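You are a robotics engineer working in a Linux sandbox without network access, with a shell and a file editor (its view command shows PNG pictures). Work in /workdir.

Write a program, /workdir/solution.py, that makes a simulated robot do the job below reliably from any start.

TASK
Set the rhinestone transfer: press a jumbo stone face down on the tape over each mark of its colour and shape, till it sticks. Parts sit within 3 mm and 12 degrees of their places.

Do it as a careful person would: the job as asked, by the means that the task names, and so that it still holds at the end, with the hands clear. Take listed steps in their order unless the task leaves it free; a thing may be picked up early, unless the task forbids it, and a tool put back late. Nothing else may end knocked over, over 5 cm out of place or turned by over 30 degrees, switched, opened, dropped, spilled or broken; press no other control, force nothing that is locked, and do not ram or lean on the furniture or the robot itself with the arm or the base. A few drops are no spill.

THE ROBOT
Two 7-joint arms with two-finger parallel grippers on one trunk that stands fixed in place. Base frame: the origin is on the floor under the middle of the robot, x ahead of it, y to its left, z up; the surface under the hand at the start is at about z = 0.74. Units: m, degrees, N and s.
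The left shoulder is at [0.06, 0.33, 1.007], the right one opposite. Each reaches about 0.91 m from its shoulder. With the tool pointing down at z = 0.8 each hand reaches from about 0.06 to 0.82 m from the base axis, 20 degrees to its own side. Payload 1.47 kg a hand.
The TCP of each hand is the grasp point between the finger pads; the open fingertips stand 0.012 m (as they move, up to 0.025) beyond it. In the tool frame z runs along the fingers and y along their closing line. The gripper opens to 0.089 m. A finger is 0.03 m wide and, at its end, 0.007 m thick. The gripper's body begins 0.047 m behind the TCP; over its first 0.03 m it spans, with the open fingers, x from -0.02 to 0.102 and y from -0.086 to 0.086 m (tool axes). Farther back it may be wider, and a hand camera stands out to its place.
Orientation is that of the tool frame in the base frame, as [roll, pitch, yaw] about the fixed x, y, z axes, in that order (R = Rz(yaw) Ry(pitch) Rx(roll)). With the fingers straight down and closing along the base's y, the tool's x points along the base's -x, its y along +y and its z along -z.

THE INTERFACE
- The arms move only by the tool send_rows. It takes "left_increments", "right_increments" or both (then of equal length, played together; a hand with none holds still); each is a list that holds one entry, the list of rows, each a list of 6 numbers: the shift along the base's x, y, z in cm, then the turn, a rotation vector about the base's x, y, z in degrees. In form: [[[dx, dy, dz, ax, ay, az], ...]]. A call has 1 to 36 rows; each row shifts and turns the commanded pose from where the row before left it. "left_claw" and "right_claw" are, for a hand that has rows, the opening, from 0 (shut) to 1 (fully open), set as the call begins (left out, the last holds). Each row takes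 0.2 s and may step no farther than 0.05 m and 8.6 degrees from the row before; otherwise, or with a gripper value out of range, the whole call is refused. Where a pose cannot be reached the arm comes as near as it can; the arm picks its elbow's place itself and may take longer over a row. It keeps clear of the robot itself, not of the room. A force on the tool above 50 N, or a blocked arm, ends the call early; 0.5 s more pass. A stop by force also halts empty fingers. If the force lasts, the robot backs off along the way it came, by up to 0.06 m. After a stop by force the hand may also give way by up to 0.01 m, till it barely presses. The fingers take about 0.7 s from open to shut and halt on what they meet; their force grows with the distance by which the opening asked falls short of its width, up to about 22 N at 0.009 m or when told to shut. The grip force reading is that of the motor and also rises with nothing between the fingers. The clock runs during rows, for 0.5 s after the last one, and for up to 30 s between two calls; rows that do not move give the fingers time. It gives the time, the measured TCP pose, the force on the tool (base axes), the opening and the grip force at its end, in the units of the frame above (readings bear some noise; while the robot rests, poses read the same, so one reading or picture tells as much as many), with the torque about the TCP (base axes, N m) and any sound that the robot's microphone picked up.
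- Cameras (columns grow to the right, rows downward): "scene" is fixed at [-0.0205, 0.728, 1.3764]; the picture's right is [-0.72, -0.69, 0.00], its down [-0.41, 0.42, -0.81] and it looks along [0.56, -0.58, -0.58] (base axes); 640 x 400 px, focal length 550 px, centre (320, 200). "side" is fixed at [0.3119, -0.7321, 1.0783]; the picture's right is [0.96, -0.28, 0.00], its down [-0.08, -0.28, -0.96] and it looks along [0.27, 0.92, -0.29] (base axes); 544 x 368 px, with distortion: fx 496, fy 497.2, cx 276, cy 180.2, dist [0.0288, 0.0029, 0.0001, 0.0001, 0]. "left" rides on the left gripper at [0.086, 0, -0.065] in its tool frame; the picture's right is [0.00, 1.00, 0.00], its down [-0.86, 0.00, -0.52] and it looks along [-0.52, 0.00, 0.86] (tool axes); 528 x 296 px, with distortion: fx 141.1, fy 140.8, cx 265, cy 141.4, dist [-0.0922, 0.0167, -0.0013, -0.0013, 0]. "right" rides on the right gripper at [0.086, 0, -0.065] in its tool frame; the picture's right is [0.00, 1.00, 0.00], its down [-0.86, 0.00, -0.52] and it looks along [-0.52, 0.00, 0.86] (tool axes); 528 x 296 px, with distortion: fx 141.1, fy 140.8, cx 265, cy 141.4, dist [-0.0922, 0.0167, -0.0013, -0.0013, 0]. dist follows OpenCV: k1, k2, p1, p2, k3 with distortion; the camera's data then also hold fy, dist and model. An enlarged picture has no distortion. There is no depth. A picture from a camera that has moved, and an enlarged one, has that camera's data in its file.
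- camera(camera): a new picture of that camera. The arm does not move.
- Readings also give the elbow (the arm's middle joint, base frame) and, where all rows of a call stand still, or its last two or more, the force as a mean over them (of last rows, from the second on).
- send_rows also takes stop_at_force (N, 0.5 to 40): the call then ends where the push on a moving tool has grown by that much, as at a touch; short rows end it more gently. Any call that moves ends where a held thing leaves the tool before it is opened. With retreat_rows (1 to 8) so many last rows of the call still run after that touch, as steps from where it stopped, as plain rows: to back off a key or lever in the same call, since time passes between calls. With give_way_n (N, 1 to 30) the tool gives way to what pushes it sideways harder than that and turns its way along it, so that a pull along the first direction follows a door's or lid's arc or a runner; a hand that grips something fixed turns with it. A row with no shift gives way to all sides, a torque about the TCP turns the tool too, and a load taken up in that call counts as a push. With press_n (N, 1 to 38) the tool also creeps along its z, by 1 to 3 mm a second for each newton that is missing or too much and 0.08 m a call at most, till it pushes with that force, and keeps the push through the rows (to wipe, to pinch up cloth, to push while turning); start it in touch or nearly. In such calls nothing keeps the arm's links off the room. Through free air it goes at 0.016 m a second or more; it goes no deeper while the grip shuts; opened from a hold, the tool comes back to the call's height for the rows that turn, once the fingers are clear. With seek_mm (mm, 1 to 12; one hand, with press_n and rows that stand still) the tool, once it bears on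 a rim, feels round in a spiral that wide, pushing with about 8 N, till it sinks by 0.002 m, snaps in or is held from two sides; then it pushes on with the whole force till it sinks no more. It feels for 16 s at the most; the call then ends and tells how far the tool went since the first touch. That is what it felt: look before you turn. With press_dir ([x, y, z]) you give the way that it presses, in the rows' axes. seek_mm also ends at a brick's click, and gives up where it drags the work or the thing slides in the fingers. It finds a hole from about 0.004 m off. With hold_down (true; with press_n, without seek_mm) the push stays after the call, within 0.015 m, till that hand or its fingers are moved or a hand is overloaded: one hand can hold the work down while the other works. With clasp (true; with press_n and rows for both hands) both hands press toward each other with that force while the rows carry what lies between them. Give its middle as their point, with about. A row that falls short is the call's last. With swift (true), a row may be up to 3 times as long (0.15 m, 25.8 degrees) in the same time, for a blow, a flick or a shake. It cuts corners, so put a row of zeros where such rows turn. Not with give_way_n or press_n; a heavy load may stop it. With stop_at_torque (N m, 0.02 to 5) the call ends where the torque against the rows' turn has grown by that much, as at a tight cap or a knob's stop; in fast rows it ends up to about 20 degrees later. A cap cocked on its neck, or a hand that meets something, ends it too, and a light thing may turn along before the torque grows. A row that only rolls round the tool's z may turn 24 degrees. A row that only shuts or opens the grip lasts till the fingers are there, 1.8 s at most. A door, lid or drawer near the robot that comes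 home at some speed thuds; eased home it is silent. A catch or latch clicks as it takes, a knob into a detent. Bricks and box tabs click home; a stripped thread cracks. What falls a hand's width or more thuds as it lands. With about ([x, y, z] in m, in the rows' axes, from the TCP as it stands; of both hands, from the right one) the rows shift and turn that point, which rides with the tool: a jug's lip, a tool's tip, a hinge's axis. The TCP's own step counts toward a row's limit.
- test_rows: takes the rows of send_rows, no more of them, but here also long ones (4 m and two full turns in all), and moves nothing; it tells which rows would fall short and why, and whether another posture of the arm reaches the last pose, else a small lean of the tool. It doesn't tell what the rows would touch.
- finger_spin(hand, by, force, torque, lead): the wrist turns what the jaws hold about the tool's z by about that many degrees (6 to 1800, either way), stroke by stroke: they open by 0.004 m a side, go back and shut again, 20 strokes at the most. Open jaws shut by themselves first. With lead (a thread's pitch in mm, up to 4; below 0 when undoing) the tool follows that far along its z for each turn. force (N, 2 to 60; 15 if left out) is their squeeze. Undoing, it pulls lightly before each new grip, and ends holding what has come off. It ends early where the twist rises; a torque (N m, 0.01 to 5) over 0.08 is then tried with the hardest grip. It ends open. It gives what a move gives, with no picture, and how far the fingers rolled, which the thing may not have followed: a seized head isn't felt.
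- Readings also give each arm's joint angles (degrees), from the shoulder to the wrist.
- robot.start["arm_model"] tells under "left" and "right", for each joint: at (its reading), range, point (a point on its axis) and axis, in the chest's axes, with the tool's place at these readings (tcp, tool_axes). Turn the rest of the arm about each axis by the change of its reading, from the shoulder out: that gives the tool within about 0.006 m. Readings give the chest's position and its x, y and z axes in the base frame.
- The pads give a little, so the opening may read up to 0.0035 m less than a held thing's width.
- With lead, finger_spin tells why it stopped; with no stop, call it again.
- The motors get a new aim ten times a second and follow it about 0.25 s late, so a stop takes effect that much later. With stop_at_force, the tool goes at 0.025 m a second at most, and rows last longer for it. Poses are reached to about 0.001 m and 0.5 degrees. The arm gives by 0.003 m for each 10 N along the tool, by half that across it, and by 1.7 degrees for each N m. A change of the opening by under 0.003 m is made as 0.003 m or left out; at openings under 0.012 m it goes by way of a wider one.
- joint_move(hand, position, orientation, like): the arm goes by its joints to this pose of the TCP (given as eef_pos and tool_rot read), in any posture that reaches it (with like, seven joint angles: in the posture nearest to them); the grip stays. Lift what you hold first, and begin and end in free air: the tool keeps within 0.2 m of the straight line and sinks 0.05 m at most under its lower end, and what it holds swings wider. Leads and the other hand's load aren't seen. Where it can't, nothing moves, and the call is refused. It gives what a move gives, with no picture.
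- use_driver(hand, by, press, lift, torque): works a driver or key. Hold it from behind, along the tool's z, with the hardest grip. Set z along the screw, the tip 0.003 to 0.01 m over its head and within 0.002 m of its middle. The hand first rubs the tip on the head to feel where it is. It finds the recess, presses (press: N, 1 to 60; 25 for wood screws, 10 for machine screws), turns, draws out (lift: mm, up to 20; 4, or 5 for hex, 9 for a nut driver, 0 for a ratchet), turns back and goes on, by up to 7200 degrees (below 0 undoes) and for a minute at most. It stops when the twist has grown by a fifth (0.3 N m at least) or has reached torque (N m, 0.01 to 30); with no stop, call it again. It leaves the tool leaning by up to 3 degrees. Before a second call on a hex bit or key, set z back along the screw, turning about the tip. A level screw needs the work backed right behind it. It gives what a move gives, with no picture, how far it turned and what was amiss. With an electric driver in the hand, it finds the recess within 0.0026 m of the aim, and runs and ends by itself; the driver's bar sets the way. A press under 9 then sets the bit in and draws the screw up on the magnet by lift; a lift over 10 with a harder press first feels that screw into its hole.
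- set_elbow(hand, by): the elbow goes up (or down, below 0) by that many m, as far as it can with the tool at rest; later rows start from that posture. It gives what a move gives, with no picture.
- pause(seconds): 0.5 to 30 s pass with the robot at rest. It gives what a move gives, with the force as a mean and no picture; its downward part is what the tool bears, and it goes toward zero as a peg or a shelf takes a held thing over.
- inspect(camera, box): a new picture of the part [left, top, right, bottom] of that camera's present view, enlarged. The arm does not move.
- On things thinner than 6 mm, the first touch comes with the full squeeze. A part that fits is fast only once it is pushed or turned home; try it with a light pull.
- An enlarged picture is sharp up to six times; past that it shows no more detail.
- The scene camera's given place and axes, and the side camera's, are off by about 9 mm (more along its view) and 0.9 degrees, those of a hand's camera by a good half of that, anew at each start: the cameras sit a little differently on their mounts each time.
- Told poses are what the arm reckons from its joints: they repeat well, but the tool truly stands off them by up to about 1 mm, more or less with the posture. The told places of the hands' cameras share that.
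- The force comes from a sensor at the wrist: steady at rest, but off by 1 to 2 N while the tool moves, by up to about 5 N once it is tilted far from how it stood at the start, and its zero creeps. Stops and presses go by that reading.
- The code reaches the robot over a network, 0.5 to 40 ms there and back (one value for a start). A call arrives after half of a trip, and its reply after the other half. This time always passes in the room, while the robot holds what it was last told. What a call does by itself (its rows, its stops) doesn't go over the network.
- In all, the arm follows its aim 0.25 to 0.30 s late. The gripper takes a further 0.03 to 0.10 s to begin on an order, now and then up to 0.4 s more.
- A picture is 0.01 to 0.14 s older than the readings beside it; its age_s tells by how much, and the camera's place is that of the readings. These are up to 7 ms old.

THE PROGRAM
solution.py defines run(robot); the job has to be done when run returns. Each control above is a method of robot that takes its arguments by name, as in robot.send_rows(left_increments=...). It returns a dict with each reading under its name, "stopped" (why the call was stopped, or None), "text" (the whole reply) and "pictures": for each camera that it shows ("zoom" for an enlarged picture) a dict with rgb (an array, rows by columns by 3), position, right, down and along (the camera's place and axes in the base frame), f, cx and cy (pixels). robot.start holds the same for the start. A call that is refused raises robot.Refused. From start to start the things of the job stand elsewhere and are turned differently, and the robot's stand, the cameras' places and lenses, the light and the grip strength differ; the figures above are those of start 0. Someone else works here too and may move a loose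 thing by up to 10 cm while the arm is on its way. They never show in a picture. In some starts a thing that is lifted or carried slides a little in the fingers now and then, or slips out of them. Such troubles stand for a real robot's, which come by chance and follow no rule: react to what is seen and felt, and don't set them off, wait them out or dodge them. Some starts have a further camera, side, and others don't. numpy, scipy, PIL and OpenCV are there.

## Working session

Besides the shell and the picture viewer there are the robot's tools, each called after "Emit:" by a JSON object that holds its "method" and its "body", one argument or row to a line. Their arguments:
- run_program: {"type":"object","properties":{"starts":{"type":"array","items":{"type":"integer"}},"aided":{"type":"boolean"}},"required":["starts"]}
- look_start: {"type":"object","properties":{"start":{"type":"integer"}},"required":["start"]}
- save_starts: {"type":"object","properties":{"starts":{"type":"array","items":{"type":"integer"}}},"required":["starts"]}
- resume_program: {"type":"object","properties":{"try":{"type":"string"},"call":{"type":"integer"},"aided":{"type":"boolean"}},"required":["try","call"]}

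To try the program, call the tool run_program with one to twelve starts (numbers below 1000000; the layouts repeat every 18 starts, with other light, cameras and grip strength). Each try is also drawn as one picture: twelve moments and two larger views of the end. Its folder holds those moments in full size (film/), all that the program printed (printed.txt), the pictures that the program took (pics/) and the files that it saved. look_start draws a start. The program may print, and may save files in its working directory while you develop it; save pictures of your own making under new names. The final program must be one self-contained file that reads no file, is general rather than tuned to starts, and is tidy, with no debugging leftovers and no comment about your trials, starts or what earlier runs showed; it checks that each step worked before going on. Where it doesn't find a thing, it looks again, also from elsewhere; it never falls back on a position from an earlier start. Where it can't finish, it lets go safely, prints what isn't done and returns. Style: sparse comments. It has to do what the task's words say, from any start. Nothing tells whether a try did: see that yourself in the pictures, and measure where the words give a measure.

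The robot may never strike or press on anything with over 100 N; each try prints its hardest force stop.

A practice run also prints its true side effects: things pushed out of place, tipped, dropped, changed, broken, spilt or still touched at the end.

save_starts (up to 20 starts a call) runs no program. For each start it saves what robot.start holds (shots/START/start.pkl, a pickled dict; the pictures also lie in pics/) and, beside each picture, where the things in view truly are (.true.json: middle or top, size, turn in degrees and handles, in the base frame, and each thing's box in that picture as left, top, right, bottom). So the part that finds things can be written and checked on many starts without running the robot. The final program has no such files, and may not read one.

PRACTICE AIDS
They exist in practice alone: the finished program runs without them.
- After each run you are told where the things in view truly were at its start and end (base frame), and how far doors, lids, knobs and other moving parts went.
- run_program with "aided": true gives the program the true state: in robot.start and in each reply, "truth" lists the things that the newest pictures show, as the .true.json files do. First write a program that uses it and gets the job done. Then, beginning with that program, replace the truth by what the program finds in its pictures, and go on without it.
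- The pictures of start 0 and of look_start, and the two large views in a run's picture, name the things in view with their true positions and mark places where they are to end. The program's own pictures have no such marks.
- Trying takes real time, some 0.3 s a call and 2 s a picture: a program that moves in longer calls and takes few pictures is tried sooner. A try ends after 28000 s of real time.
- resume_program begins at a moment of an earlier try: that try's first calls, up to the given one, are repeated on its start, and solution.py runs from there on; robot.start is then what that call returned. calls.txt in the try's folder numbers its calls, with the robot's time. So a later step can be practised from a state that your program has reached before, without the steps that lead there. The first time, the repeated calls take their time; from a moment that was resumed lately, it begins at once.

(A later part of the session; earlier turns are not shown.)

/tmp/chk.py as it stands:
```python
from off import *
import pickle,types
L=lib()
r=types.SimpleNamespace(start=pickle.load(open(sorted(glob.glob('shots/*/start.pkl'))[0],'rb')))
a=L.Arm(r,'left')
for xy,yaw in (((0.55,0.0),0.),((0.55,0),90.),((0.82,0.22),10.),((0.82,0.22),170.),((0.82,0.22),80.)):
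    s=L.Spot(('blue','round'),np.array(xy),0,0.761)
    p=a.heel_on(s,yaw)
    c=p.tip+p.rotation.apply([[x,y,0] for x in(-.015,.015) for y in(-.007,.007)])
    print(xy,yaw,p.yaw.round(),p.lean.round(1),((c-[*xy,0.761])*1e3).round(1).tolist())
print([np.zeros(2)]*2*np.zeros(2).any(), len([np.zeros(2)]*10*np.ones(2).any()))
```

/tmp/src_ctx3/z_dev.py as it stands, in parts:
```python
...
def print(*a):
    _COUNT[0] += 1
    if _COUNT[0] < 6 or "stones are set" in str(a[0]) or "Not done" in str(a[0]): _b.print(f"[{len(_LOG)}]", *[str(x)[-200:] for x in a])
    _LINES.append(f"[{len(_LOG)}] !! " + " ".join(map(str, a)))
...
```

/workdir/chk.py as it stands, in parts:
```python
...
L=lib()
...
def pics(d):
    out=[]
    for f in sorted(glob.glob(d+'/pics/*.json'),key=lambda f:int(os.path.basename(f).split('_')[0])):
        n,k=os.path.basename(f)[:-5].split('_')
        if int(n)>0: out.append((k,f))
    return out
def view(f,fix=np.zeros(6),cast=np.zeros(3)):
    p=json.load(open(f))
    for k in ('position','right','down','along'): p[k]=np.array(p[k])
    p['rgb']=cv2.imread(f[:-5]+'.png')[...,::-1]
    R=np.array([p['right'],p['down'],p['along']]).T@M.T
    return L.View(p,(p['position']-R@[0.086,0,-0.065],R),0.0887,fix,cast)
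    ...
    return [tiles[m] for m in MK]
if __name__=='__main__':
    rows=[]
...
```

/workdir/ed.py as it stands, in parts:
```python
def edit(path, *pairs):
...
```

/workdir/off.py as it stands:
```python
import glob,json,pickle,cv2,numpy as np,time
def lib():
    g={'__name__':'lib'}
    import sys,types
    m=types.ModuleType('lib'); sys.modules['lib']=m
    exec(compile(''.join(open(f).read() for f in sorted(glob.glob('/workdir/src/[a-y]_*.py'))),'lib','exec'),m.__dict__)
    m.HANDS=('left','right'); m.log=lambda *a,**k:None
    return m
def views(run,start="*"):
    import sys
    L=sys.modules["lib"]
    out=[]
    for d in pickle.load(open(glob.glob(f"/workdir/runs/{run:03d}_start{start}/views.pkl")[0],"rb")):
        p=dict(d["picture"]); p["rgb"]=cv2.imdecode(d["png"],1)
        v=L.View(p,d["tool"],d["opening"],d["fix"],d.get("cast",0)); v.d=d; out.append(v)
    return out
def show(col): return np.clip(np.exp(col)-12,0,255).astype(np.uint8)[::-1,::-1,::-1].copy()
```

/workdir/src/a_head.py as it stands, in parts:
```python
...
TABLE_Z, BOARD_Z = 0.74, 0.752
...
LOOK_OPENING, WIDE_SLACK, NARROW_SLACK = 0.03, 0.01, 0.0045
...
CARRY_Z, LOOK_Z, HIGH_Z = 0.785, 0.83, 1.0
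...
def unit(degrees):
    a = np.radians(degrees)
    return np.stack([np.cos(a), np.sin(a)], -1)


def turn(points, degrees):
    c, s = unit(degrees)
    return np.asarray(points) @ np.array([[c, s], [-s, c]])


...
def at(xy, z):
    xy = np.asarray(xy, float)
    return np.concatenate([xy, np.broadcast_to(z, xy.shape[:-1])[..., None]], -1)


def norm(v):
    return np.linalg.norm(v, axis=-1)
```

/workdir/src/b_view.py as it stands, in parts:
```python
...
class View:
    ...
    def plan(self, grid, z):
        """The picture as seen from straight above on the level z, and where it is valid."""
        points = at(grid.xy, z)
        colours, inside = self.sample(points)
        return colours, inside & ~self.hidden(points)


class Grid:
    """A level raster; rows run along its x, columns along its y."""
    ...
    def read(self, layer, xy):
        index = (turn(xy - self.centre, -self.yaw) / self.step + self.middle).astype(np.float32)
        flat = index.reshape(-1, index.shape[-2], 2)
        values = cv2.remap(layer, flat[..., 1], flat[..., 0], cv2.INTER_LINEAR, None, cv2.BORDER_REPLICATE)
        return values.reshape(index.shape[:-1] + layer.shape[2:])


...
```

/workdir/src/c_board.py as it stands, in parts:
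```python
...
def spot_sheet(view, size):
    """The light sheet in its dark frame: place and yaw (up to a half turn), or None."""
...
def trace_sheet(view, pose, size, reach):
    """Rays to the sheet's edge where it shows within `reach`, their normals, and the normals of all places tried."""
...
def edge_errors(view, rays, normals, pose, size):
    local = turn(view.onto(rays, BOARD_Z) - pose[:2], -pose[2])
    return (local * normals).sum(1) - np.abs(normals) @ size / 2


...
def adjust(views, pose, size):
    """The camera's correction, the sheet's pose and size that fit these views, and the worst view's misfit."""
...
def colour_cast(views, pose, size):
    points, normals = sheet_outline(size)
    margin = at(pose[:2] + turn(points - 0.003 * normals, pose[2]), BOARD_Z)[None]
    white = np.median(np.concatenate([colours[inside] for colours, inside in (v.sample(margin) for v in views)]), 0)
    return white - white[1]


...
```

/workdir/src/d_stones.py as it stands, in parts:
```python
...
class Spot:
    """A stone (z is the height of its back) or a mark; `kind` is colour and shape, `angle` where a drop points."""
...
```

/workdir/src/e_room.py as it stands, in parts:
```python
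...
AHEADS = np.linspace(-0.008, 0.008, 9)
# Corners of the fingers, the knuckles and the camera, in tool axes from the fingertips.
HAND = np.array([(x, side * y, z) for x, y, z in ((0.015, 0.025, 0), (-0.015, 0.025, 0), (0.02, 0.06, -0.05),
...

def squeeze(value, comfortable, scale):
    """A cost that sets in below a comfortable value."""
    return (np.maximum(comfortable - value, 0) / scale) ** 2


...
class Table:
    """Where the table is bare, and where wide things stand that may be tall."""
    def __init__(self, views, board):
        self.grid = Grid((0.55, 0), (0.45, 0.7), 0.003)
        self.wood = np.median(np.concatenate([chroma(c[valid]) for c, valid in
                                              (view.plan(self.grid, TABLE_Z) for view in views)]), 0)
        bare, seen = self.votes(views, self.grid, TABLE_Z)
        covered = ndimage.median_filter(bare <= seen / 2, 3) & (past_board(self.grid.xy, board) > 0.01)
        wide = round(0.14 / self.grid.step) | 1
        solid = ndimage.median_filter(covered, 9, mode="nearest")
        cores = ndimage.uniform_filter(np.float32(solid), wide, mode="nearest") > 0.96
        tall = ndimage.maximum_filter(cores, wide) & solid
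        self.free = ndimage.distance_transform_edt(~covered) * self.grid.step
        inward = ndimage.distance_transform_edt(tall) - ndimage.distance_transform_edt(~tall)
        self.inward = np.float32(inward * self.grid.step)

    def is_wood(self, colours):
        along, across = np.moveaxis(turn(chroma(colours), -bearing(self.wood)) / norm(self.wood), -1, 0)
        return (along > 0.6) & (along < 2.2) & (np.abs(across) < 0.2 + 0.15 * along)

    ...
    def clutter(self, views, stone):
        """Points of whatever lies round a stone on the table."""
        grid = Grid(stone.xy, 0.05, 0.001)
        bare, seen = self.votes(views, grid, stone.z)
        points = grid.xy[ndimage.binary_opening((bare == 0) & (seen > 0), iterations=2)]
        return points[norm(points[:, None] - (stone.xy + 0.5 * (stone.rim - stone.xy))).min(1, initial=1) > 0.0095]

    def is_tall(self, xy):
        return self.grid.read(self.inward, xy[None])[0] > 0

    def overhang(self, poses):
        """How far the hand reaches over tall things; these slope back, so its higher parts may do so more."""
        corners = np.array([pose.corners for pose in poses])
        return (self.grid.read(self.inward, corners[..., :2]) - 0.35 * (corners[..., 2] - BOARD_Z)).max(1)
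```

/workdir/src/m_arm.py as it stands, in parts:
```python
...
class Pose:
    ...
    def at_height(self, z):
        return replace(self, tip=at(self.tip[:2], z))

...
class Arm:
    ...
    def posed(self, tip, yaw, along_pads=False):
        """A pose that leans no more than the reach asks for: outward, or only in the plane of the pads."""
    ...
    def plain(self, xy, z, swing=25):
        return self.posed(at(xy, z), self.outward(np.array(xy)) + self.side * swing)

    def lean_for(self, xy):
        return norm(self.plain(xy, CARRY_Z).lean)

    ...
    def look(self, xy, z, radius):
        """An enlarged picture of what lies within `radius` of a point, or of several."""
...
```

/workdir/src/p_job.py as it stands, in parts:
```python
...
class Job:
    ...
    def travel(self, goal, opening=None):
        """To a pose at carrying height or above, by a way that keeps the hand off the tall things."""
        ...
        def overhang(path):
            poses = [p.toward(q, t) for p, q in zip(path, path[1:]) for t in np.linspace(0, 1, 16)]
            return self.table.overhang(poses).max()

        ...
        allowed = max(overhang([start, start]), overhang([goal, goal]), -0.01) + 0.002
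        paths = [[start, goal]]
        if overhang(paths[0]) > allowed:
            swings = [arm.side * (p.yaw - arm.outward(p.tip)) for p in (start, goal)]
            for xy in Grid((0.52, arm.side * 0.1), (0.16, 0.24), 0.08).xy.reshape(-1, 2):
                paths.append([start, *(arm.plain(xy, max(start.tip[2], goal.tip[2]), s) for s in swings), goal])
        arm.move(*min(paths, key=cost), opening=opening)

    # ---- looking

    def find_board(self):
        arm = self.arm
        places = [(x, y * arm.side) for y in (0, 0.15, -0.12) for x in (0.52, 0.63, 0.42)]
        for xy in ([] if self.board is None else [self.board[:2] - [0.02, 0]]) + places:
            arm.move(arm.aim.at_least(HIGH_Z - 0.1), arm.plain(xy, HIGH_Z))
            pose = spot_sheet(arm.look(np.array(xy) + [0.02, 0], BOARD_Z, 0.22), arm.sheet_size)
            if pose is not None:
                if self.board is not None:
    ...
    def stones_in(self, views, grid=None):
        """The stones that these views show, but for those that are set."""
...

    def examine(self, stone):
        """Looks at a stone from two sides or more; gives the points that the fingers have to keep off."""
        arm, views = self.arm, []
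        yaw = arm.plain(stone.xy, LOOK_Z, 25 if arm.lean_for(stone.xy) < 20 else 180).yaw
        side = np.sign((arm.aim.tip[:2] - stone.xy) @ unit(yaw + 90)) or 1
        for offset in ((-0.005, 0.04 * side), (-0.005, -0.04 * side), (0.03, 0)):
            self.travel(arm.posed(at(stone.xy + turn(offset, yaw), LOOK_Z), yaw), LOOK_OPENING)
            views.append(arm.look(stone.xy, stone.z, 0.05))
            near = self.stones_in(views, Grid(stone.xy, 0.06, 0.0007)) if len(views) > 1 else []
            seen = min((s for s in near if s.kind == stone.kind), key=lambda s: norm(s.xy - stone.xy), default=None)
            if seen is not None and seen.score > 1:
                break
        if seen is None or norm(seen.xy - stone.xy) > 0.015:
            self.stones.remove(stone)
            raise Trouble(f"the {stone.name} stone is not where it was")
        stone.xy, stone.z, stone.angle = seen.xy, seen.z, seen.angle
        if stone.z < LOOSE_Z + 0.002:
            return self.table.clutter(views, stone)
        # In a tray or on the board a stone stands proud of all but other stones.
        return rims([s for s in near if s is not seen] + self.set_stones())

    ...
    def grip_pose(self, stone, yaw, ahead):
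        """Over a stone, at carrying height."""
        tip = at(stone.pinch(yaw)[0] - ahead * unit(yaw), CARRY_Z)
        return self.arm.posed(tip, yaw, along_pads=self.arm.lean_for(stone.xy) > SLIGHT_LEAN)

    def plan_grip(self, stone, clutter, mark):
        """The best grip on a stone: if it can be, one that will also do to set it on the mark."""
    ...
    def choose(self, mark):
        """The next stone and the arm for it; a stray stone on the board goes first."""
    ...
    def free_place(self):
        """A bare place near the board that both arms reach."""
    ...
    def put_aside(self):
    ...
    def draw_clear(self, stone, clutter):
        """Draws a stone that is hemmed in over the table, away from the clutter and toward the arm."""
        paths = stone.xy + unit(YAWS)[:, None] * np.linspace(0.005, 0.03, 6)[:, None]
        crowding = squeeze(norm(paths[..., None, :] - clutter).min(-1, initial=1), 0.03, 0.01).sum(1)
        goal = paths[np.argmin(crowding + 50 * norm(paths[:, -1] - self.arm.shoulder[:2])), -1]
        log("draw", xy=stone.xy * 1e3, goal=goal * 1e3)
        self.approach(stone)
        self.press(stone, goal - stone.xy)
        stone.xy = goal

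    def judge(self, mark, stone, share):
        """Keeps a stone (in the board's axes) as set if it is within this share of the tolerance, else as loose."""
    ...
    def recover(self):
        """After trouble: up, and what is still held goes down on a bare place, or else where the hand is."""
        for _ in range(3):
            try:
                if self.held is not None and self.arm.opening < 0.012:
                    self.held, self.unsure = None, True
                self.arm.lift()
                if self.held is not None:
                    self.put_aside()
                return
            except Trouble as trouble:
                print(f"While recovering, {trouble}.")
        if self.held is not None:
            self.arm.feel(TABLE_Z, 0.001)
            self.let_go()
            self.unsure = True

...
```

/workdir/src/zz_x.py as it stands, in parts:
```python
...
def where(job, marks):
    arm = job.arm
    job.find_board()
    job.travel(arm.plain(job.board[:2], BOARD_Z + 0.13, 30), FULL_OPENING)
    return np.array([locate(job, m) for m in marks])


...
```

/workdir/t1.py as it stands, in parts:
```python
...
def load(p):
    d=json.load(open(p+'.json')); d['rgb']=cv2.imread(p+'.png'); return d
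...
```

View /workdir/v/m1.png

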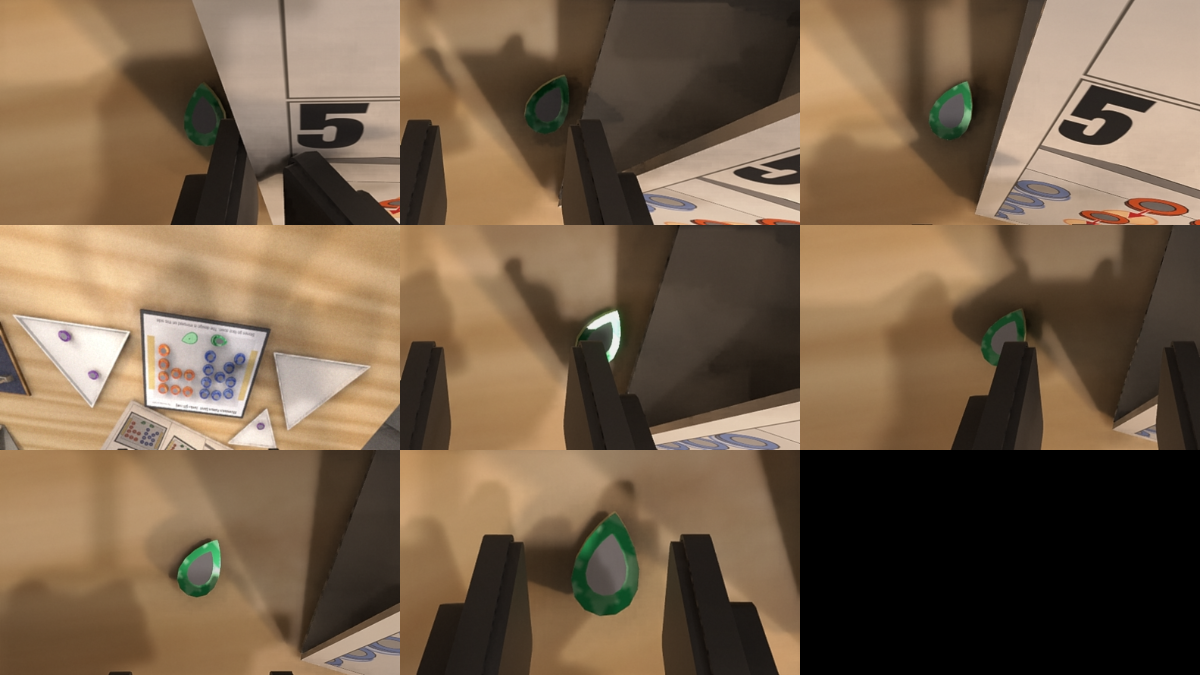

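```bash
cd /workdir && python - <<'E'
import cv2,glob,numpy as np
T=[]
for d in sorted(glob.glob('runs/036_start*'))+sorted(glob.glob('runs/035_start*')):
    f=sorted(glob.glob(d+'/film/*.png')); a,b=cv2.imread(f[0]),cv2.imread(f[-1])
    H,W=a.shape[:2]
    im=np.dstack([cv2.cvtColor(b,6),cv2.cvtColor(b,6),cv2.cvtColor(a,6)])[:H//2,W//6:]
    im=cv2.resize(im,(400,150),interpolation=cv2.INTER_AREA); cv2.putText(im,d[9:],(2,14),0,0.5,(0,255,255),1); T.append(im)
print(a.shape)
cv2.imwrite('v/m1.png',np.vstack([np.hstack(T[i:i+3]) for i in range(0,len(T),3)]))
E
```

```text
(400, 640, 3)
```

View /workdir/v/m1.png

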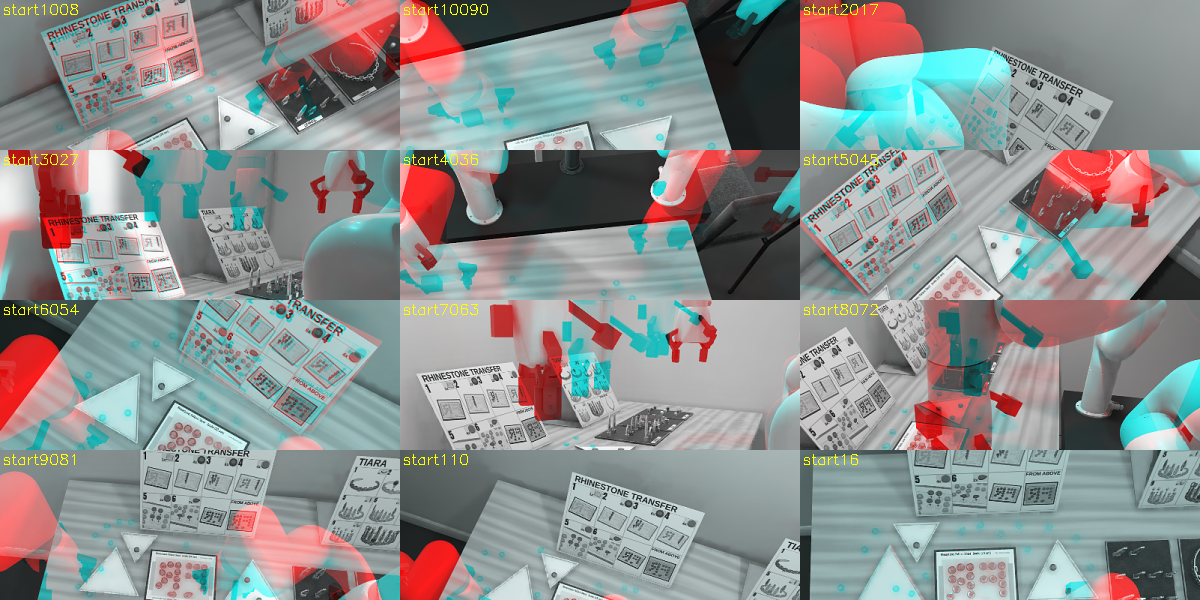

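```bash
cd /workdir && python - <<'E'
import cv2,glob,numpy as np
g=lambda s,k:cv2.imread(sorted(glob.glob(f'runs/036_start{s}/film/*.png'))[k])
cv2.imwrite('v/m1.png',np.vstack([np.hstack([g(7063,0),g(6054,-1)]),np.hstack([g(10090,0),g(10090,-1)])]))
E
ls shots | tr '\n' ' '; sed -n 1,200p src/z_dev.py | head -70
```

```text
0 1 10 11 12 13 14 15 16 17 2 3 4 5 6 7 8 9 

# ================= development only
import pickle as _pickle, sys as _sys, traceback as _tb, builtins as _b
_LOG, _LINES, _COUNT = [], [], [0]
def log(tag, **values):
    _LINES.append(f"[{len(_LOG)}] " + tag + " " + " ".join(f"{k}={np.round(np.asarray(v, float), 2 if k == 'score' else 1).tolist()}" for k, v in values.items()))
def print(*a):
    _COUNT[0] += 1
    if _COUNT[0] < 6 or "stones are set" in str(a[0]) or "Not done" in str(a[0]): _b.print(f"[{len(_LOG)}]", *[str(x)[-200:] for x in a])
    _LINES.append(f"[{len(_LOG)}] !! " + " ".join(map(str, a)))
_view = Arm.view
def _logged(self, picture):
    v = _view(self, picture)
    if picture is not self.lens:
        f = _sys._getframe(1); names = []
        while f and len(names) < 5: names.append(f.f_code.co_name); f = f.f_back
        _LOG.append(dict(hand=self.hand, tool=v.tool, opening=v.opening, fix=self.fix.copy(), cast=self.cast.copy(), stack=names, t=self.reading["t"],
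                         picture={k: x for k, x in picture.items() if k != "rgb"}, board=_JOB[0].board if _JOB else None,
                         png=cv2.imencode(".png", picture["rgb"])[1]))
    return v
Arm.view = _logged
_JOB = []
_init = Job.__init__
def _init2(self, robot):
    _init(self, robot); _JOB.append(self)
Job.__init__ = _init2
_survey = Job.survey
def _survey2(self):
    _survey(self)
    _LINES.append(f"[{len(_LOG)}] survey " + " ".join(f"{s.kind[0][0]}{s.kind[1][0]}{s.score}({s.xy[0]*1e3:.0f},{s.xy[1]*1e3:.0f},{s.z*1e3-749:.0f})" for s in sorted(self.stones, key=lambda s: s.kind)))
Job.survey = _survey2
_run = run
def run(robot):
    try:
        _run(robot)
        if "after" in globals(): after(robot, _JOB[0])
    except Exception:
        print(_tb.format_exc())
    finally:
        _pickle.dump(_LOG, open("views.pkl", "wb"))
        open("log.txt", "w").write("\n".join(_LINES) + "\n")
        _b.print(*[l for l in _LINES if " kick " in l][-1:])
```

View /workdir/v/m1.png

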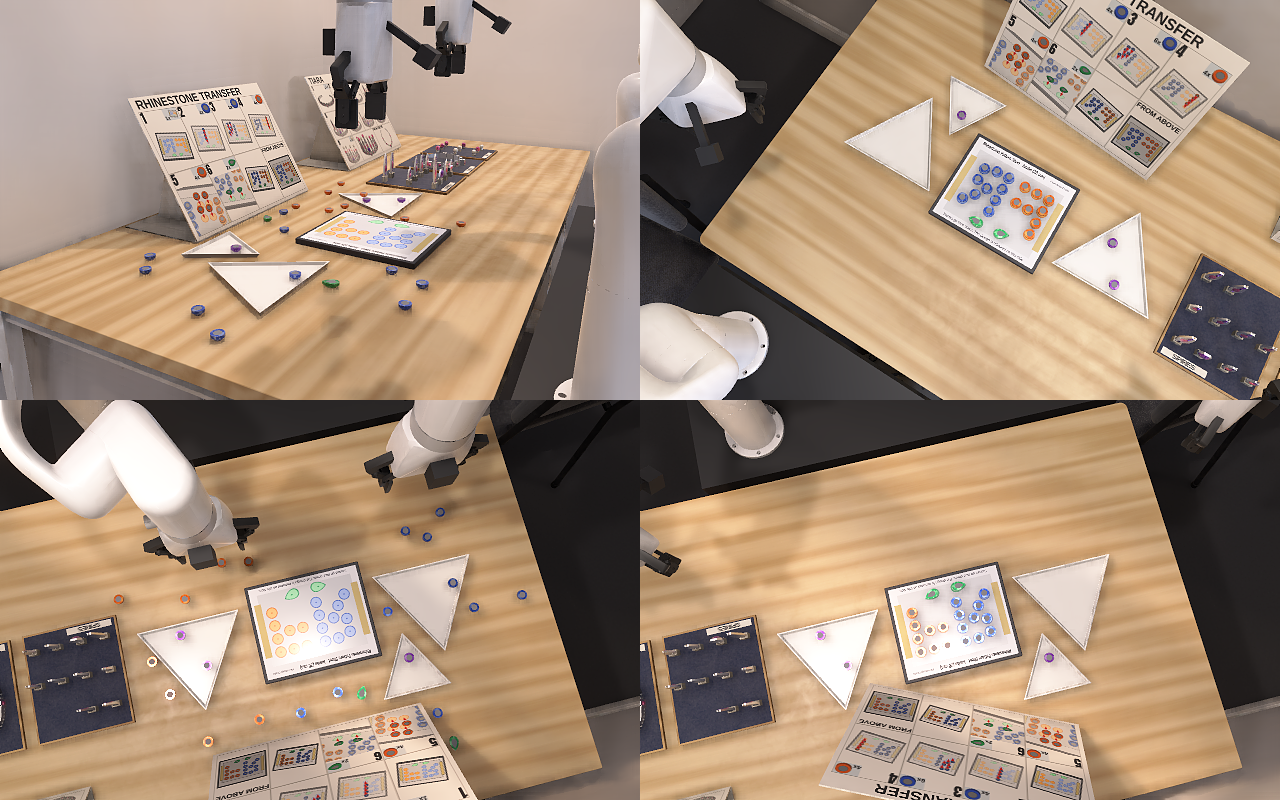

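```bash
cd /workdir && cat > card.py <<'E'
import json,cv2,numpy as np,sys
from chk import *
def calib(d):
    P=pics(d); z=[f for k,f in P if k=='zoom']
    zs=[json.load(open(f))['position'][2] for f in z[:30]]
    cal=[i for i in range(len(zs)-5) if zs[i]>1.06 and all(h<1.06 for h in zs[i+1:i+6])][:2]
    out={}
    for hand,o in zip(('left','right'),cal):
        vs=[view(f) for f in z[o+1:o+6]]
        pose=L.spot_sheet(view(z[o]),L.SHEET_SIZE)
        fix,pose,size,mis=L.adjust(vs,pose,L.SHEET_SIZE)
        out[hand]=(fix,L.colour_cast(vs,pose,size))
    t=cal[1]+6
    views=[view(f,*out['right']) for f in z[t:t+16]]+[view(f,*out['left']) for f in z[t+16:t+32]]
    return out,views,pose
if __name__=='__main__':
    p=json.load(open('runs/036_start7063/pics/000_scene.json'))
    R=np.array([p['right'],p['down'],p['along']]).T; e=np.array(p['position'])
    ray=lambda u,v:R@[(u-p['cx'])/p['f'],(v-p['cy'])/p['f'],1]
    A,B=[e+r*(0.74-e[2])/r[2] for r in (ray(203,243),ray(307,186))]
    w=(B-A)/np.linalg.norm(B-A); print('foot',A.round(3),B.round(3),np.linalg.norm(B-A).round(3))
    for F,r in ((A,ray(128,98)),(B,ray(258,83))):
        T=e+r*((F-e)@w)/(r@w); print('top',T.round(3),np.linalg.norm(T-F).round(3),np.degrees(np.arctan2(np.linalg.norm((T-F)[:2]),(T-F)[2])).round(1))
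    T=[]
    for s in sys.argv[1:]:
        out,views,pose=calib('runs/036_start'+s)
        tb=L.Table(views,pose); g=L.Grid((0.82,0.02),(0.17,0.38),0.0013)
        pl=[v.plan(g,0.74) for v in views]
        st=np.array([np.where(va[...,None],c,np.nan) for c,va in pl])
        im=np.clip(np.exp(np.nan_to_num(np.nanmedian(st,0)))-12,0,255).astype(np.uint8)[...,::-1].copy()
        inw=tb.grid.read(tb.inward,g.xy)
        im[abs(inw)<0.002]=(0,0,255)
        im=im[::-1,::-1].copy(); cv2.putText(im,s,(2,14),0,0.5,(0,255,255),1); T.append(im)
    cv2.imwrite('v/m1.png',np.vstack([np.hstack(T[i:i+2]) for i in range(0,len(T),2)]))
E
python card.py 10090 1008 3027 5045 6054 7063 2>&1 | grep -v -i warn
```

```text
  im=np.clip(np.exp(np.nan_to_num(np.nanmedian(st,0)))-12,0,255).astype(np.uint8)[...,::-1].copy()
foot [0.741 0.158 0.74 ] [ 0.768 -0.28   0.74 ] 0.44
top [0.887 0.167 0.998] 0.297 29.5
top [ 0.903 -0.272  0.992] 0.286 28.1
```

View /workdir/v/m1.png

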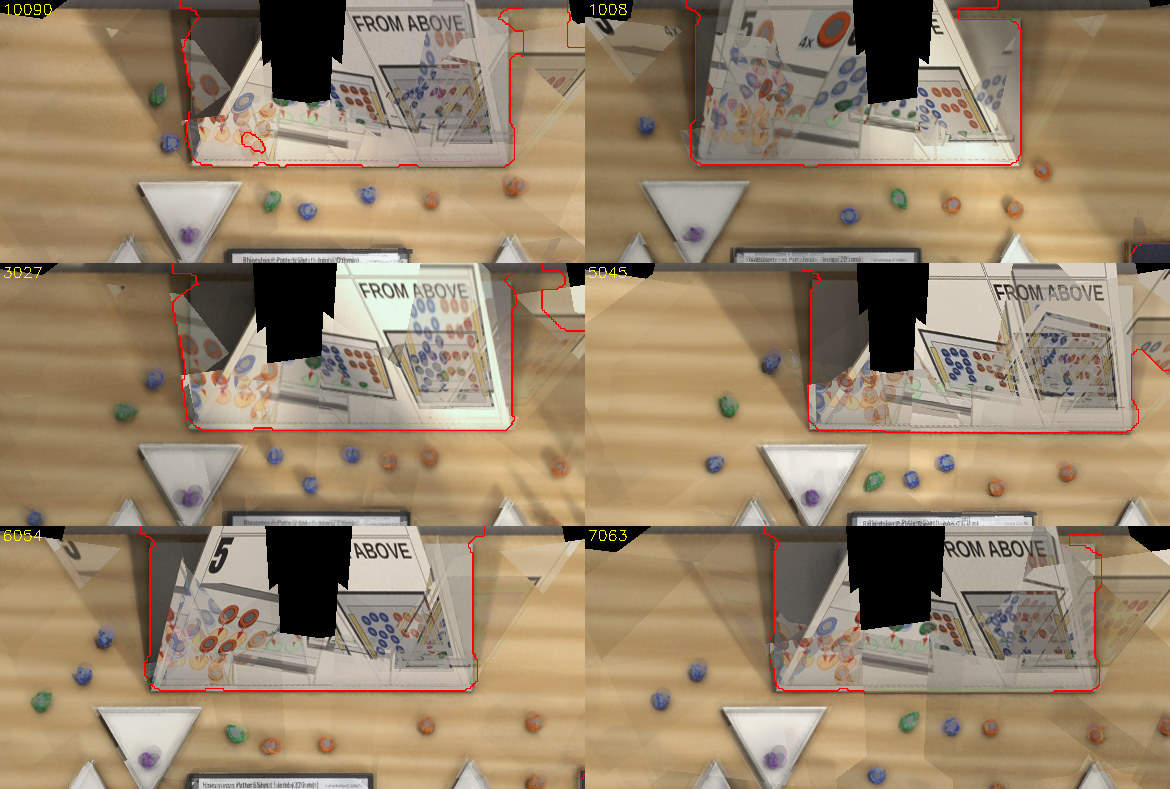

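```bash
cd /workdir && python - <<'E'
import json,glob
for s in (7,10):
    t=json.load(open(sorted(glob.glob(f'shots/{s}/pics/*scene*.true.json'))[0]))
    t=t if isinstance(t,list) else t.get('things',t)
    print(s,[(x.get('middle'),x.get('turn',x.get('turned'))) for x in t][:4])
E
grep -n "HAND\b\|corners\|overhang\|is_tall\|inward" src/[a-y]_*.py | cut -c1-170; cat ed.py; ls src
```

```text
7 [(None, None), (None, None), (None, None), (None, None)]
10 [(None, None), (None, None), (None, None), (None, None)]
src/e_room.py:8:HAND = np.array([(x, side * y, z) for x, y, z in ((0.015, 0.025, 0), (-0.015, 0.025, 0), (0.02, 0.06, -0.05),
src/e_room.py:73:        inward = ndimage.distance_transform_edt(tall) - ndimage.distance_transform_edt(~tall)
src/e_room.py:74:        self.inward = np.float32(inward * self.grid.step)
src/e_room.py:91:    def is_tall(self, xy):
src/e_room.py:92:        return self.grid.read(self.inward, xy[None])[0] > 0
src/e_room.py:94:    def overhang(self, poses):
src/e_room.py:96:        corners = np.array([pose.corners for pose in poses])
src/e_room.py:97:        return (self.grid.read(self.inward, corners[..., :2]) - 0.35 * (corners[..., 2] - BOARD_Z)).max(1)
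src/m_arm.py:26:    def corners(self):
src/m_arm.py:27:        return self.tip + self.rotation.apply(HAND)
src/p_job.py:37:        def overhang(path):
src/p_job.py:39:            return self.table.overhang(poses).max()
src/p_job.py:42:            return 50 * max(overhang(path) - allowed, 0) + sum(norm(p.tip - q.tip) for p, q in zip(path, path[1:]))
src/p_job.py:44:        allowed = max(overhang([start, start]), overhang([goal, goal]), -0.01) + 0.002
src/p_job.py:46:        if overhang(paths[0]) > allowed:
src/p_job.py:131:        self.stones = [s for s in self.stones_in(views) if not self.table.is_tall(s.xy)]
src/p_job.py:159:        camera = np.array([pose.corners[-2:, 2].min() for pose in poses])
src/p_job.py:161:                + squeeze(-self.table.overhang(poses), 0.01, 0.008))[:, None]
def edit(path, *pairs):
    s=open(path).read()
    for a,b in pairs:
        if isinstance(a,tuple):
            i=s.index(a[0]); j=s.index(a[1],i) if a[1] else len(s); s=s[:i]+b+s[j:]
        else:
            assert s.count(a)==1,(path,a,s.count(a)); s=s.replace(a,b)
    open(path,'w').write(s)
a_head.py
b_view.py
c_board.py
d_stones.py
e_room.py
m_arm.py
p_job.py
z_dev.py
zz_amp.py
zz_kick.py
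zz_lab0.py
zz_lab1.py
zz_x.py
```

```bash
cd /workdir && python - <<'E'
import json,glob,pickle,numpy as np
for s in (7,10):
    t=json.load(open(sorted(glob.glob(f'shots/{s}/pics/*scene*.true.json'))[0]))
    print(s,str(t)[:520])
st=pickle.load(open('shots/7/start.pkl','rb')); print([k for k in st])
E
mkdir -p bak && cp -r src bak/src_v1 && cp solution.py bak/solution_v1.py
```

```text
7 {'time_s': 0.0, 'things': [{'name': 'pattern board', 'centre': [0.489, -0.032, 0.746], 'size': [0.24, 0.2, 0.012], 'yaw': -2.0, 'tilt': 0, 'foot_top_z': [0.74, 0.752], 'box': [260, 153, 406, 248]}, {'name': 'jumbo orange stone', 'centre': [0.727, -0.128, 0.744], 'size': [0.02, 0.02, 0.009], 'yaw': -176.0, 'tilt': 0, 'foot_top_z': [0.74, 0.749], 'box': [255, 139, 264, 146]}, {'name': 'jumbo orange stone', 'centre': [0.476, -0.161, 0.744], 'size': [0.02, 0.02, 0.009], 'yaw': 91.0, 'tilt': 0, 'foot_top_z': [0.74, 0.74
10 {'time_s': 0.0, 'things': [{'name': 'pattern board', 'centre': [0.565, -0.015, 0.746], 'size': [0.24, 0.2, 0.012], 'yaw': -90.0, 'tilt': 0, 'foot_top_z': [0.74, 0.752], 'box': [259, 133, 393, 263]}, {'name': 'jumbo orange stone', 'centre': [0.638, -0.323, 0.744], 'size': [0.02, 0.02, 0.009], 'yaw': 33.0, 'tilt': 0, 'foot_top_z': [0.74, 0.749], 'box': [203, 133, 212, 142]}, {'name': 'jumbo orange stone', 'centre': [0.567, -0.345, 0.744], 'size': [0.02, 0.02, 0.009], 'yaw': 80.0, 'tilt': 0, 'foot_top_z': [0.74, 0.749
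['stopped', 'text', 't', 'left_eef_pos', 'left_tool_rot', 'left_wrist_force', 'left_ft_torque', 'left_opening', 'left_gripper_force', 'left_joint angles', 'left_elbow', 'right_eef_pos', 'right_tool_rot', 'right_wrist_force', 'right_ft_torque', 'right_opening', 'right_gripper_force', 'right_joint angles', 'right_elbow', 'chest position', 'chest axes', 'pictures', 'arm_model']
```

```bash
cd /workdir && python - <<'E'
from ed import edit
edit('src/e_room.py',
(("# Corners of the fingers","\n\n\ndef squeeze"),'''# Outer points of the fingers, the knuckles, the body and, last, the camera: in tool axes from the fingertips.
HAND = np.array([(x, side * y, z) for x, y, z in (
    (0.015, 0.025, 0), (-0.015, 0.025, 0), (0.02, 0.06, -0.05), (-0.02, 0.06, -0.05), (0, 0.062, -0.08),
    *((*(0.047 * unit(a)), z) for a in (22, 67, 113, 158) for z in (-0.09, -0.2)),
    (0.105, 0.03, -0.11), (0.105, 0.03, -0.07)) for side in (1, -1)])'''),
(("        tall = ndimage.maximum_filter","\n    def is_wood"),'''        self.tall = ndimage.grey_closing(np.float32(ndimage.maximum_filter(cores, wide) & solid), 13)
        self.free = ndimage.distance_transform_edt(~covered) * self.grid.step
        # Nearer the robot there is only the drop beyond the table's edge.
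        standing = (self.tall > 0) & (self.grid.xy[..., 0] > 0.4)
        inward = ndimage.distance_transform_edt(standing) - ndimage.distance_transform_edt(~standing)
        self.inward = np.float32(inward * self.grid.step)
'''),
("self.grid.read(self.inward, xy[None])[0] > 0","self.grid.read(self.tall, xy[None])[0] > 0.5"),
(('        """How far the hand reaches over tall',None),'''        """How far the hand reaches into tall things; their fronts slope back, their sides are upright."""
        corners = np.array([pose.corners for pose in poses])
        return self.grid.read(self.inward, corners[..., :2] - (corners[..., 2:] - TABLE_Z) * [0.45, 0]).max(1)
'''))
edit('src/p_job.py',
("np.linspace(0, 1, 16)","np.linspace(0, 1, 32)"),
("overhang([goal, goal]), -0.01) + 0.002","overhang([goal, goal]), -0.025) + 0.002"),
("""    # ---- looking
""",'''    def withdraw(self):
        """Back from the tall things, to where the hand may turn freely."""
        if self.table is not None and self.table.overhang([self.arm.aim])[0] > -0.07:
            self.travel(self.arm.plain(self.free_place(), LOOK_Z))

    # ---- looking
'''),
(("    def examine(self, stone):","            views.append(arm.look(stone.xy, stone.z, 0.05))"),'''    def vantages(self, stone):
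        """Poses on both sides of a stone and ahead of it, all shifted sideways if tall things stand near."""
        arm = self.arm
        pose = arm.plain(stone.xy, LOOK_Z, 25 if arm.lean_for(stone.xy) < 20 else 180)
        middle = stone.xy - np.tan(np.radians(pose.lean)) * (LOOK_Z - stone.z)
        side = np.sign((arm.aim.tip[:2] - stone.xy) @ unit(pose.yaw + 90)) or 1
        offsets, shifts = np.array([(-0.005, 0.04 * side), (-0.005, -0.04 * side), (0.03, 0)]), np.arange(-9, 10) / 100
        options = [[arm.posed(at(xy, LOOK_Z), pose.yaw) for xy in middle + turn(offsets + (0, shift), pose.yaw)]
                   for shift in shifts]
        overhangs = np.array([self.table.overhang(poses).max() for poses in options])
        return options[np.argmin(squeeze(-overhangs, 0.02, 0.005) + (shifts / 0.05) ** 2)]

    def examine(self, stone):
        """Looks at a stone from two sides or more; gives the points that the fingers have to keep off."""
        arm, views = self.arm, []
        for pose in self.vantages(stone):
            self.travel(pose, LOOK_OPENING)
'''),
("squeeze(-self.table.overhang(poses), 0.01, 0.008)","squeeze(-self.table.overhang(poses), 0.015, 0.005)"),
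("        stone.xy = goal\n","        stone.xy = goal\n        self.withdraw()\n"),
("""                if self.held is not None:
                    self.put_aside()
                return""","""                self.withdraw() if self.held is None else self.put_aside()
                return"""))
E
cat > plan.py <<'E'
import sys,glob,pickle,os,numpy as np,types
from card import *
from off import views as dviews
def survey(d):
    c='v/cache_'+os.path.basename(d)+'.pkl'
    if os.path.exists(d+'/views.pkl'):
        vs=[v for v in dviews(int(d[5:8]),d.split('start')[1])]
        i=[k for k,v in enumerate(vs) if 'tiles' in v.d['stack']][:32]
        return [vs[k] for k in i],vs[i[0]].d['board']
    out,views,pose=calib(d); return views,pose
def job(d):
    s=int(d.split('start')[1])%18
    robot=types.SimpleNamespace(start=pickle.load(open(f'shots/{s}/start.pkl','rb')))
    j=L.Job(robot); views,j.board=survey(d)
    j.table=L.Table(views,j.board)
    c='v/cache_'+os.path.basename(d)+'.pkl'
    if not os.path.exists(c): pickle.dump([vars(x) for x in j.stones_in(views)],open(c,'wb'))
    j.stones=[x for x in (L.Spot(**v) for v in pickle.load(open(c,'rb'))) if not j.table.is_tall(x.xy)]
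    j.marks=[L.Spot((m[0],'drop' if m[0]=='green' else 'round'),np.array(m[1:3])/1e3,m[3]) for m in MK]
    return j,views
def one(d):
    j,views=job(d); allst=list(j.stones); out=[]
    for st in allst:
        if st.kind[0]=='purple': continue
        mark=next((m for m in j.marks if m.kind==st.kind),None)
        if mark is None: out.append(f'ghost {st.kind}'); continue
        j.stones=[st]; j.arm=None; o=j.choose(mark)
        if o is None: out.append(f'unreach {st.xy}'); continue
        j.arm=arm=o[1]; j.stones=allst
        v=j.vantages(st); ov=j.table.overhang(v).max()
        cl=j.table.clutter(views,st) if st.z<L.LOOSE_Z+.002 else np.zeros((0,2))
        g=j.plan_grip(st,cl,mark); p=j.grip_pose(st,g.yaw,g.ahead).at_height(st.z-L.BITE); og=j.table.overhang([p])[0]
        if ov>-0.018 or og>-0.012: out.append(f'{st.kind[0][0]}({st.xy[0]:.2f},{st.xy[1]:.2f}) look{ov*1e3:.0f} grip{og*1e3:.0f} lean{L.norm(p.lean):.0f} room{g.room*1e3:.0f}')
    return f"{int(d.split('start')[1])%18} n={len(allst)} "+'; '.join(out)
if __name__=='__main__':
    from multiprocessing import Pool
    D=sorted(glob.glob('runs/03[456]_start*')+glob.glob('runs/026_start13')+sorted(glob.glob('runs/*_start17'))[-1:],key=lambda d:int(d.split('start')[1])%18)
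    with Pool(4) as p:
        for r in p.imap(one,D): print(r)
E
nproc; time python plan.py
```

```text
2
0 n=23 b(0.48,0.49) look-18 grip-23 lean0 room20; ghost ('orange', 'drop')
1 n=38 o(0.70,-0.42) look-21 grip-1 lean0 room20; o(0.69,-0.41) look-24 grip-4 lean0 room20; o(0.75,-0.22) look-19 grip-6 lean0 room12; ghost ('orange', 'drop')
2 n=24 g(0.75,0.16) look-40 grip-8 lean3 room1; ghost ('orange', 'drop')
3 n=23 o(0.59,-0.35) look-25 grip-11 lean0 room5; b(0.83,0.20) look-18 grip-3 lean20 room11
4 n=42 o(0.57,-0.49) look-12 grip18 lean0 room13; g(0.57,0.31) look-24 grip-11 lean0 room20; o(0.55,-0.47) look-21 grip-1 lean0 room20
5 n=24 o(0.67,-0.41) look-16 grip-5 lean0 room20; b(0.86,0.16) look-22 grip-9 lean45 room20; ghost ('orange', 'drop')
6 n=24 b(0.84,0.26) look-19 grip-9 lean21 room20; ghost ('orange', 'drop')
7 n=23 o(0.73,-0.36) look-18 grip-8 lean0 room20
8 n=25 g(0.78,0.25) look-24 grip-2 lean3 room5; o(0.63,-0.31) look-20 grip-8 lean0 room20; b(0.82,0.28) look-24 grip-10 lean14 room10; ghost ('orange', 'drop'); ghost ('orange', 'drop')
9 n=24 g(0.80,0.14) look-22 grip-10 lean14 room10; ghost ('orange', 'drop')
10 n=23 b(0.61,0.42) look-17 grip-15 lean0 room20; b(0.80,0.18) look-23 grip-10 lean17 room2; g(0.86,0.20) look-22 grip-12 lean51 room4
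11 n=24 o(0.65,-0.31) look-21 grip1 lean0 room20; ghost ('orange', 'drop')
12 n=25 o(0.57,-0.41) look-17 grip-6 lean0 room5; o(0.76,-0.35) look-13 grip-13 lean0 room20; ghost ('orange', 'drop'); ghost ('orange', 'drop')
13 n=23 
14 n=24 o(0.75,-0.38) look-13 grip-24 lean0 room20; ghost ('orange', 'drop')
15 n=24 o(0.59,-0.36) look-21 grip-9 lean0 room13; ghost ('orange', 'drop')
16 n=24 o(0.65,-0.40) look-16 grip-14 lean0 room13; ghost ('orange', 'drop')multiprocessing.pool.RemoteTraceback: 
"""
Traceback (most recent call last):
  File "/workdir/plan.py", line 22, in one
    j,views=job(d); allst=list(j.stones); out=[]
            ~~~^^^
  File "/workdir/plan.py", line 14, in job
    j=L.Job(robot); views,j.board=survey(d)
                                  ~~~~~~^^^
  File "/workdir/plan.py", line 10, in survey
    out,views,pose=calib(d); return views,pose
                   ~~~~~^^^
  File "/workdir/card.py", line 13, in calib
    t=cal[1]+6
      ~~~^^^
IndexError: list index out of range
"""

The above exception was the direct cause of the following exception:

Traceback (most recent call last):
  File "/workdir/plan.py", line 39, in <module>
    for r in p.imap(one,D): print(r)
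             ~~~~~~^^^^^^^
IndexError: list index out of range

real	1m18.946s
user	2m26.316s
sys	0m5.901s
```

```bash
cd /workdir && cat > t9.py <<'E'
from card import *
np.set_printoptions(precision=4,suppress=True,linewidth=150)
for s in sys.argv[1:]:
    d=glob.glob('runs/03[5-9]_start'+s)[0]
    P=pics(d); z=[f for k,f in P if k=='zoom']
    for o in (0,6):
        vs=[view(f) for f in z[o+1:o+6]]
        pose=L.spot_sheet(view(z[o]),L.SHEET_SIZE); p0=pose
        fix,pose,size,mis=L.adjust(vs,pose,L.SHEET_SIZE)
        print(s,o,p0,fix,pose,size,round(mis,5))
    print([tuple(np.round(json.load(open(f))['position'],2).tolist()) for f in z[12:60:4]])
E
python t9.py 2017 4036 5045
```

```text
2017 0 [ 0.5644 -0.0626 89.3923] [-0.0016  0.0085 -0.0155 -0.004  -0.0016  0.0059] [ 0.5648 -0.064  91.1104] [0.2274 0.1872] 0.00132
2017 6 [ 0.5642 -0.0609 89.2374] [-0.0025 -0.0004 -0.0009 -0.0025 -0.0013  0.0049] [ 0.565  -0.0636 90.1049] [0.2283 0.1878] 0.00062
[(0.46, -0.07, 1.09), (0.57, -0.01, 0.89), (0.34, -0.36, 1.09), (0.59, -0.35, 1.09), (0.54, -0.09, 1.09), (0.33, -0.1, 1.09), (0.34, 0.36, 1.09), (0.59, 0.35, 1.09), (0.55, 0.09, 1.09), (0.33, 0.1, 1.09), (0.26, 0.19, 0.92), (0.32, 0.09, 0.92)]
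4036 0 [ 0.571  -0.1177 90.2204] [ 0.0025  0.0023 -0.0007  0.0002 -0.0024 -0.0041] [ 0.5647 -0.1155 90.1313] [0.2262 0.1861] 0.00134
4036 6 [ 0.5688 -0.1182 90.1535] [ 0.0027  0.0148 -0.0218 -0.002  -0.0024 -0.0047] [ 0.5648 -0.1159 91.5856] [0.2272 0.1867] 0.00055
[(0.46, -0.11, 1.09), (0.58, -0.07, 0.89), (0.34, -0.36, 1.09), (0.59, -0.35, 1.09), (0.54, -0.09, 1.09), (0.33, -0.1, 1.09), (0.34, 0.36, 1.09), (0.59, 0.35, 1.09), (0.54, 0.09, 1.09), (0.33, 0.1, 1.09), (0.48, -0.13, 1.01), (0.51, -0.14, 0.89)]
5045 0 [ 0.5598 -0.0555 89.9762] [-0.0038 -0.0203 -0.012  -0.      0.0028  0.0077] [ 0.5651 -0.0653 90.162 ] [0.2263 0.1864] 0.00025
5045 6 [ 0.5648 -0.0674 89.982 ] [ 0.007   0.0115  0.0013 -0.0017  0.0022 -0.0019] [ 0.5636 -0.065  90.1774] [0.2258 0.1858] 0.0002
[(0.34, -0.36, 1.09), (0.59, -0.35, 1.09), (0.54, -0.09, 1.09), (0.33, -0.1, 1.09), (0.34, 0.36, 1.09), (0.59, 0.35, 1.09), (0.55, 0.09, 1.09), (0.34, 0.1, 1.09), (0.46, -0.04, 1.09), (0.52, -0.03, 0.87), (0.35, 0.26, 0.87), (0.28, 0.14, 0.92)]
```

```bash
cd /workdir && cat > t10.py <<'E'
from card import *
np.set_printoptions(precision=1,suppress=True,linewidth=150)
T=[]
for s,o in (('2017',0),('2017',6),('4036',0),('4036',6)):
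    d=glob.glob('runs/03[5-9]_start'+s)[0]
    P=pics(d); z=[f for k,f in P if k=='zoom']
    vs=[view(f) for f in z[o+1:o+6]]
    pose=L.spot_sheet(view(z[o]),L.SHEET_SIZE)
    fix,pose,size,mis=L.adjust(vs,pose,L.SHEET_SIZE)
    print(s,o)
    for v in vs:
        r,n,tr=L.trace_sheet(v,pose,size,0.004); e=L.edge_errors(v,r,n,pose,size)*1e3
        print('  age',v.picture['age_s'],'eye',(v.eye*1e3).round(),[ (round(float(np.median(e[(n==k).all(1)])),1),int((n==k).all(1).sum())) for k in ([1,0],[0,1],[-1,0],[0,-1]) if (n==k).all(1).any()])
    T.append(np.hstack([cv2.resize(v.picture['rgb'][...,::-1],(240,135),interpolation=cv2.INTER_AREA) for v in vs]))
cv2.imwrite('v/m1.png',np.vstack(T))
E
python t10.py
```

```text
2017 0
  age 0.037 eye [ 481.  -55. 1005.] [(-0.0, 24), (-0.2, 24), (-0.0, 24), (-0.0, 24)]
  age 0.044 eye [ 515. -132. 1005.] [(-0.2, 23), (0.2, 24), (0.2, 24), (-0.4, 23)]
  age 0.04 eye [ 600. -139. 1006.] [(0.4, 24), (-0.0, 24), (-0.0, 24), (-0.0, 24)]
  age 0.048 eye [ 564. -117.  885.] [(-1.0, 18), (1.2, 17)]
  age 0.044 eye [511. -71. 886.] [(-0.0, 20), (-0.0, 6), (-0.0, 23)]
2017 6
  age 0.039 eye [ 481.  -52. 1007.] [(-0.2, 24), (-0.0, 24), (-0.0, 24), (-0.2, 24)]
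  age 0.036 eye [ 514. -129. 1007.] [(-0.0, 22), (0.2, 24), (0.2, 24), (-0.0, 23)]
  age 0.042 eye [ 599. -138. 1006.] [(0.2, 23), (0.2, 24), (0.0, 24), (-0.0, 24)]
  age 0.04 eye [ 563. -116.  887.] [(-0.2, 17), (0.8, 17)]
  age 0.046 eye [511. -68. 886.] [(-0.0, 20), (-0.2, 6), (-0.0, 23)]
4036 0
  age 0.127 eye [ 482. -101. 1013.] [(-0.2, 24), (0.2, 24), (0.0, 24), (-0.5, 24)]
  age 0.112 eye [ 512. -185. 1013.] [(0.2, 23), (-0.0, 24), (-0.2, 24), (0.4, 23)]
  age 0.117 eye [ 600. -203. 1014.] [(-0.2, 21), (0.2, 24), (0.2, 24), (0.0, 24)]
  age 0.126 eye [ 562. -177.  893.] [(-0.2, 19), (-0.6, 2), (-1.4, 17)]
  age 0.105 eye [ 511. -119.  894.] [(0.2, 23), (-0.2, 4), (0.0, 22)]
4036 6
  age 0.106 eye [ 480. -102. 1015.] [(-0.2, 24), (0.2, 24), (0.0, 24), (-0.1, 24)]
  age 0.111 eye [ 511. -187. 1015.] [(0.4, 22), (0.0, 24), (-0.0, 24), (1.0, 23)]
  age 0.116 eye [ 600. -204. 1015.] [(-0.2, 21), (0.0, 24), (0.0, 24), (0.0, 24)]
  age 0.125 eye [ 562. -178.  894.] [(-0.4, 20), (-0.8, 2), (-0.2, 17)]
  age 0.127 eye [ 509. -120.  895.] [(0.2, 23), (-0.1, 24), (0.2, 22)]
```

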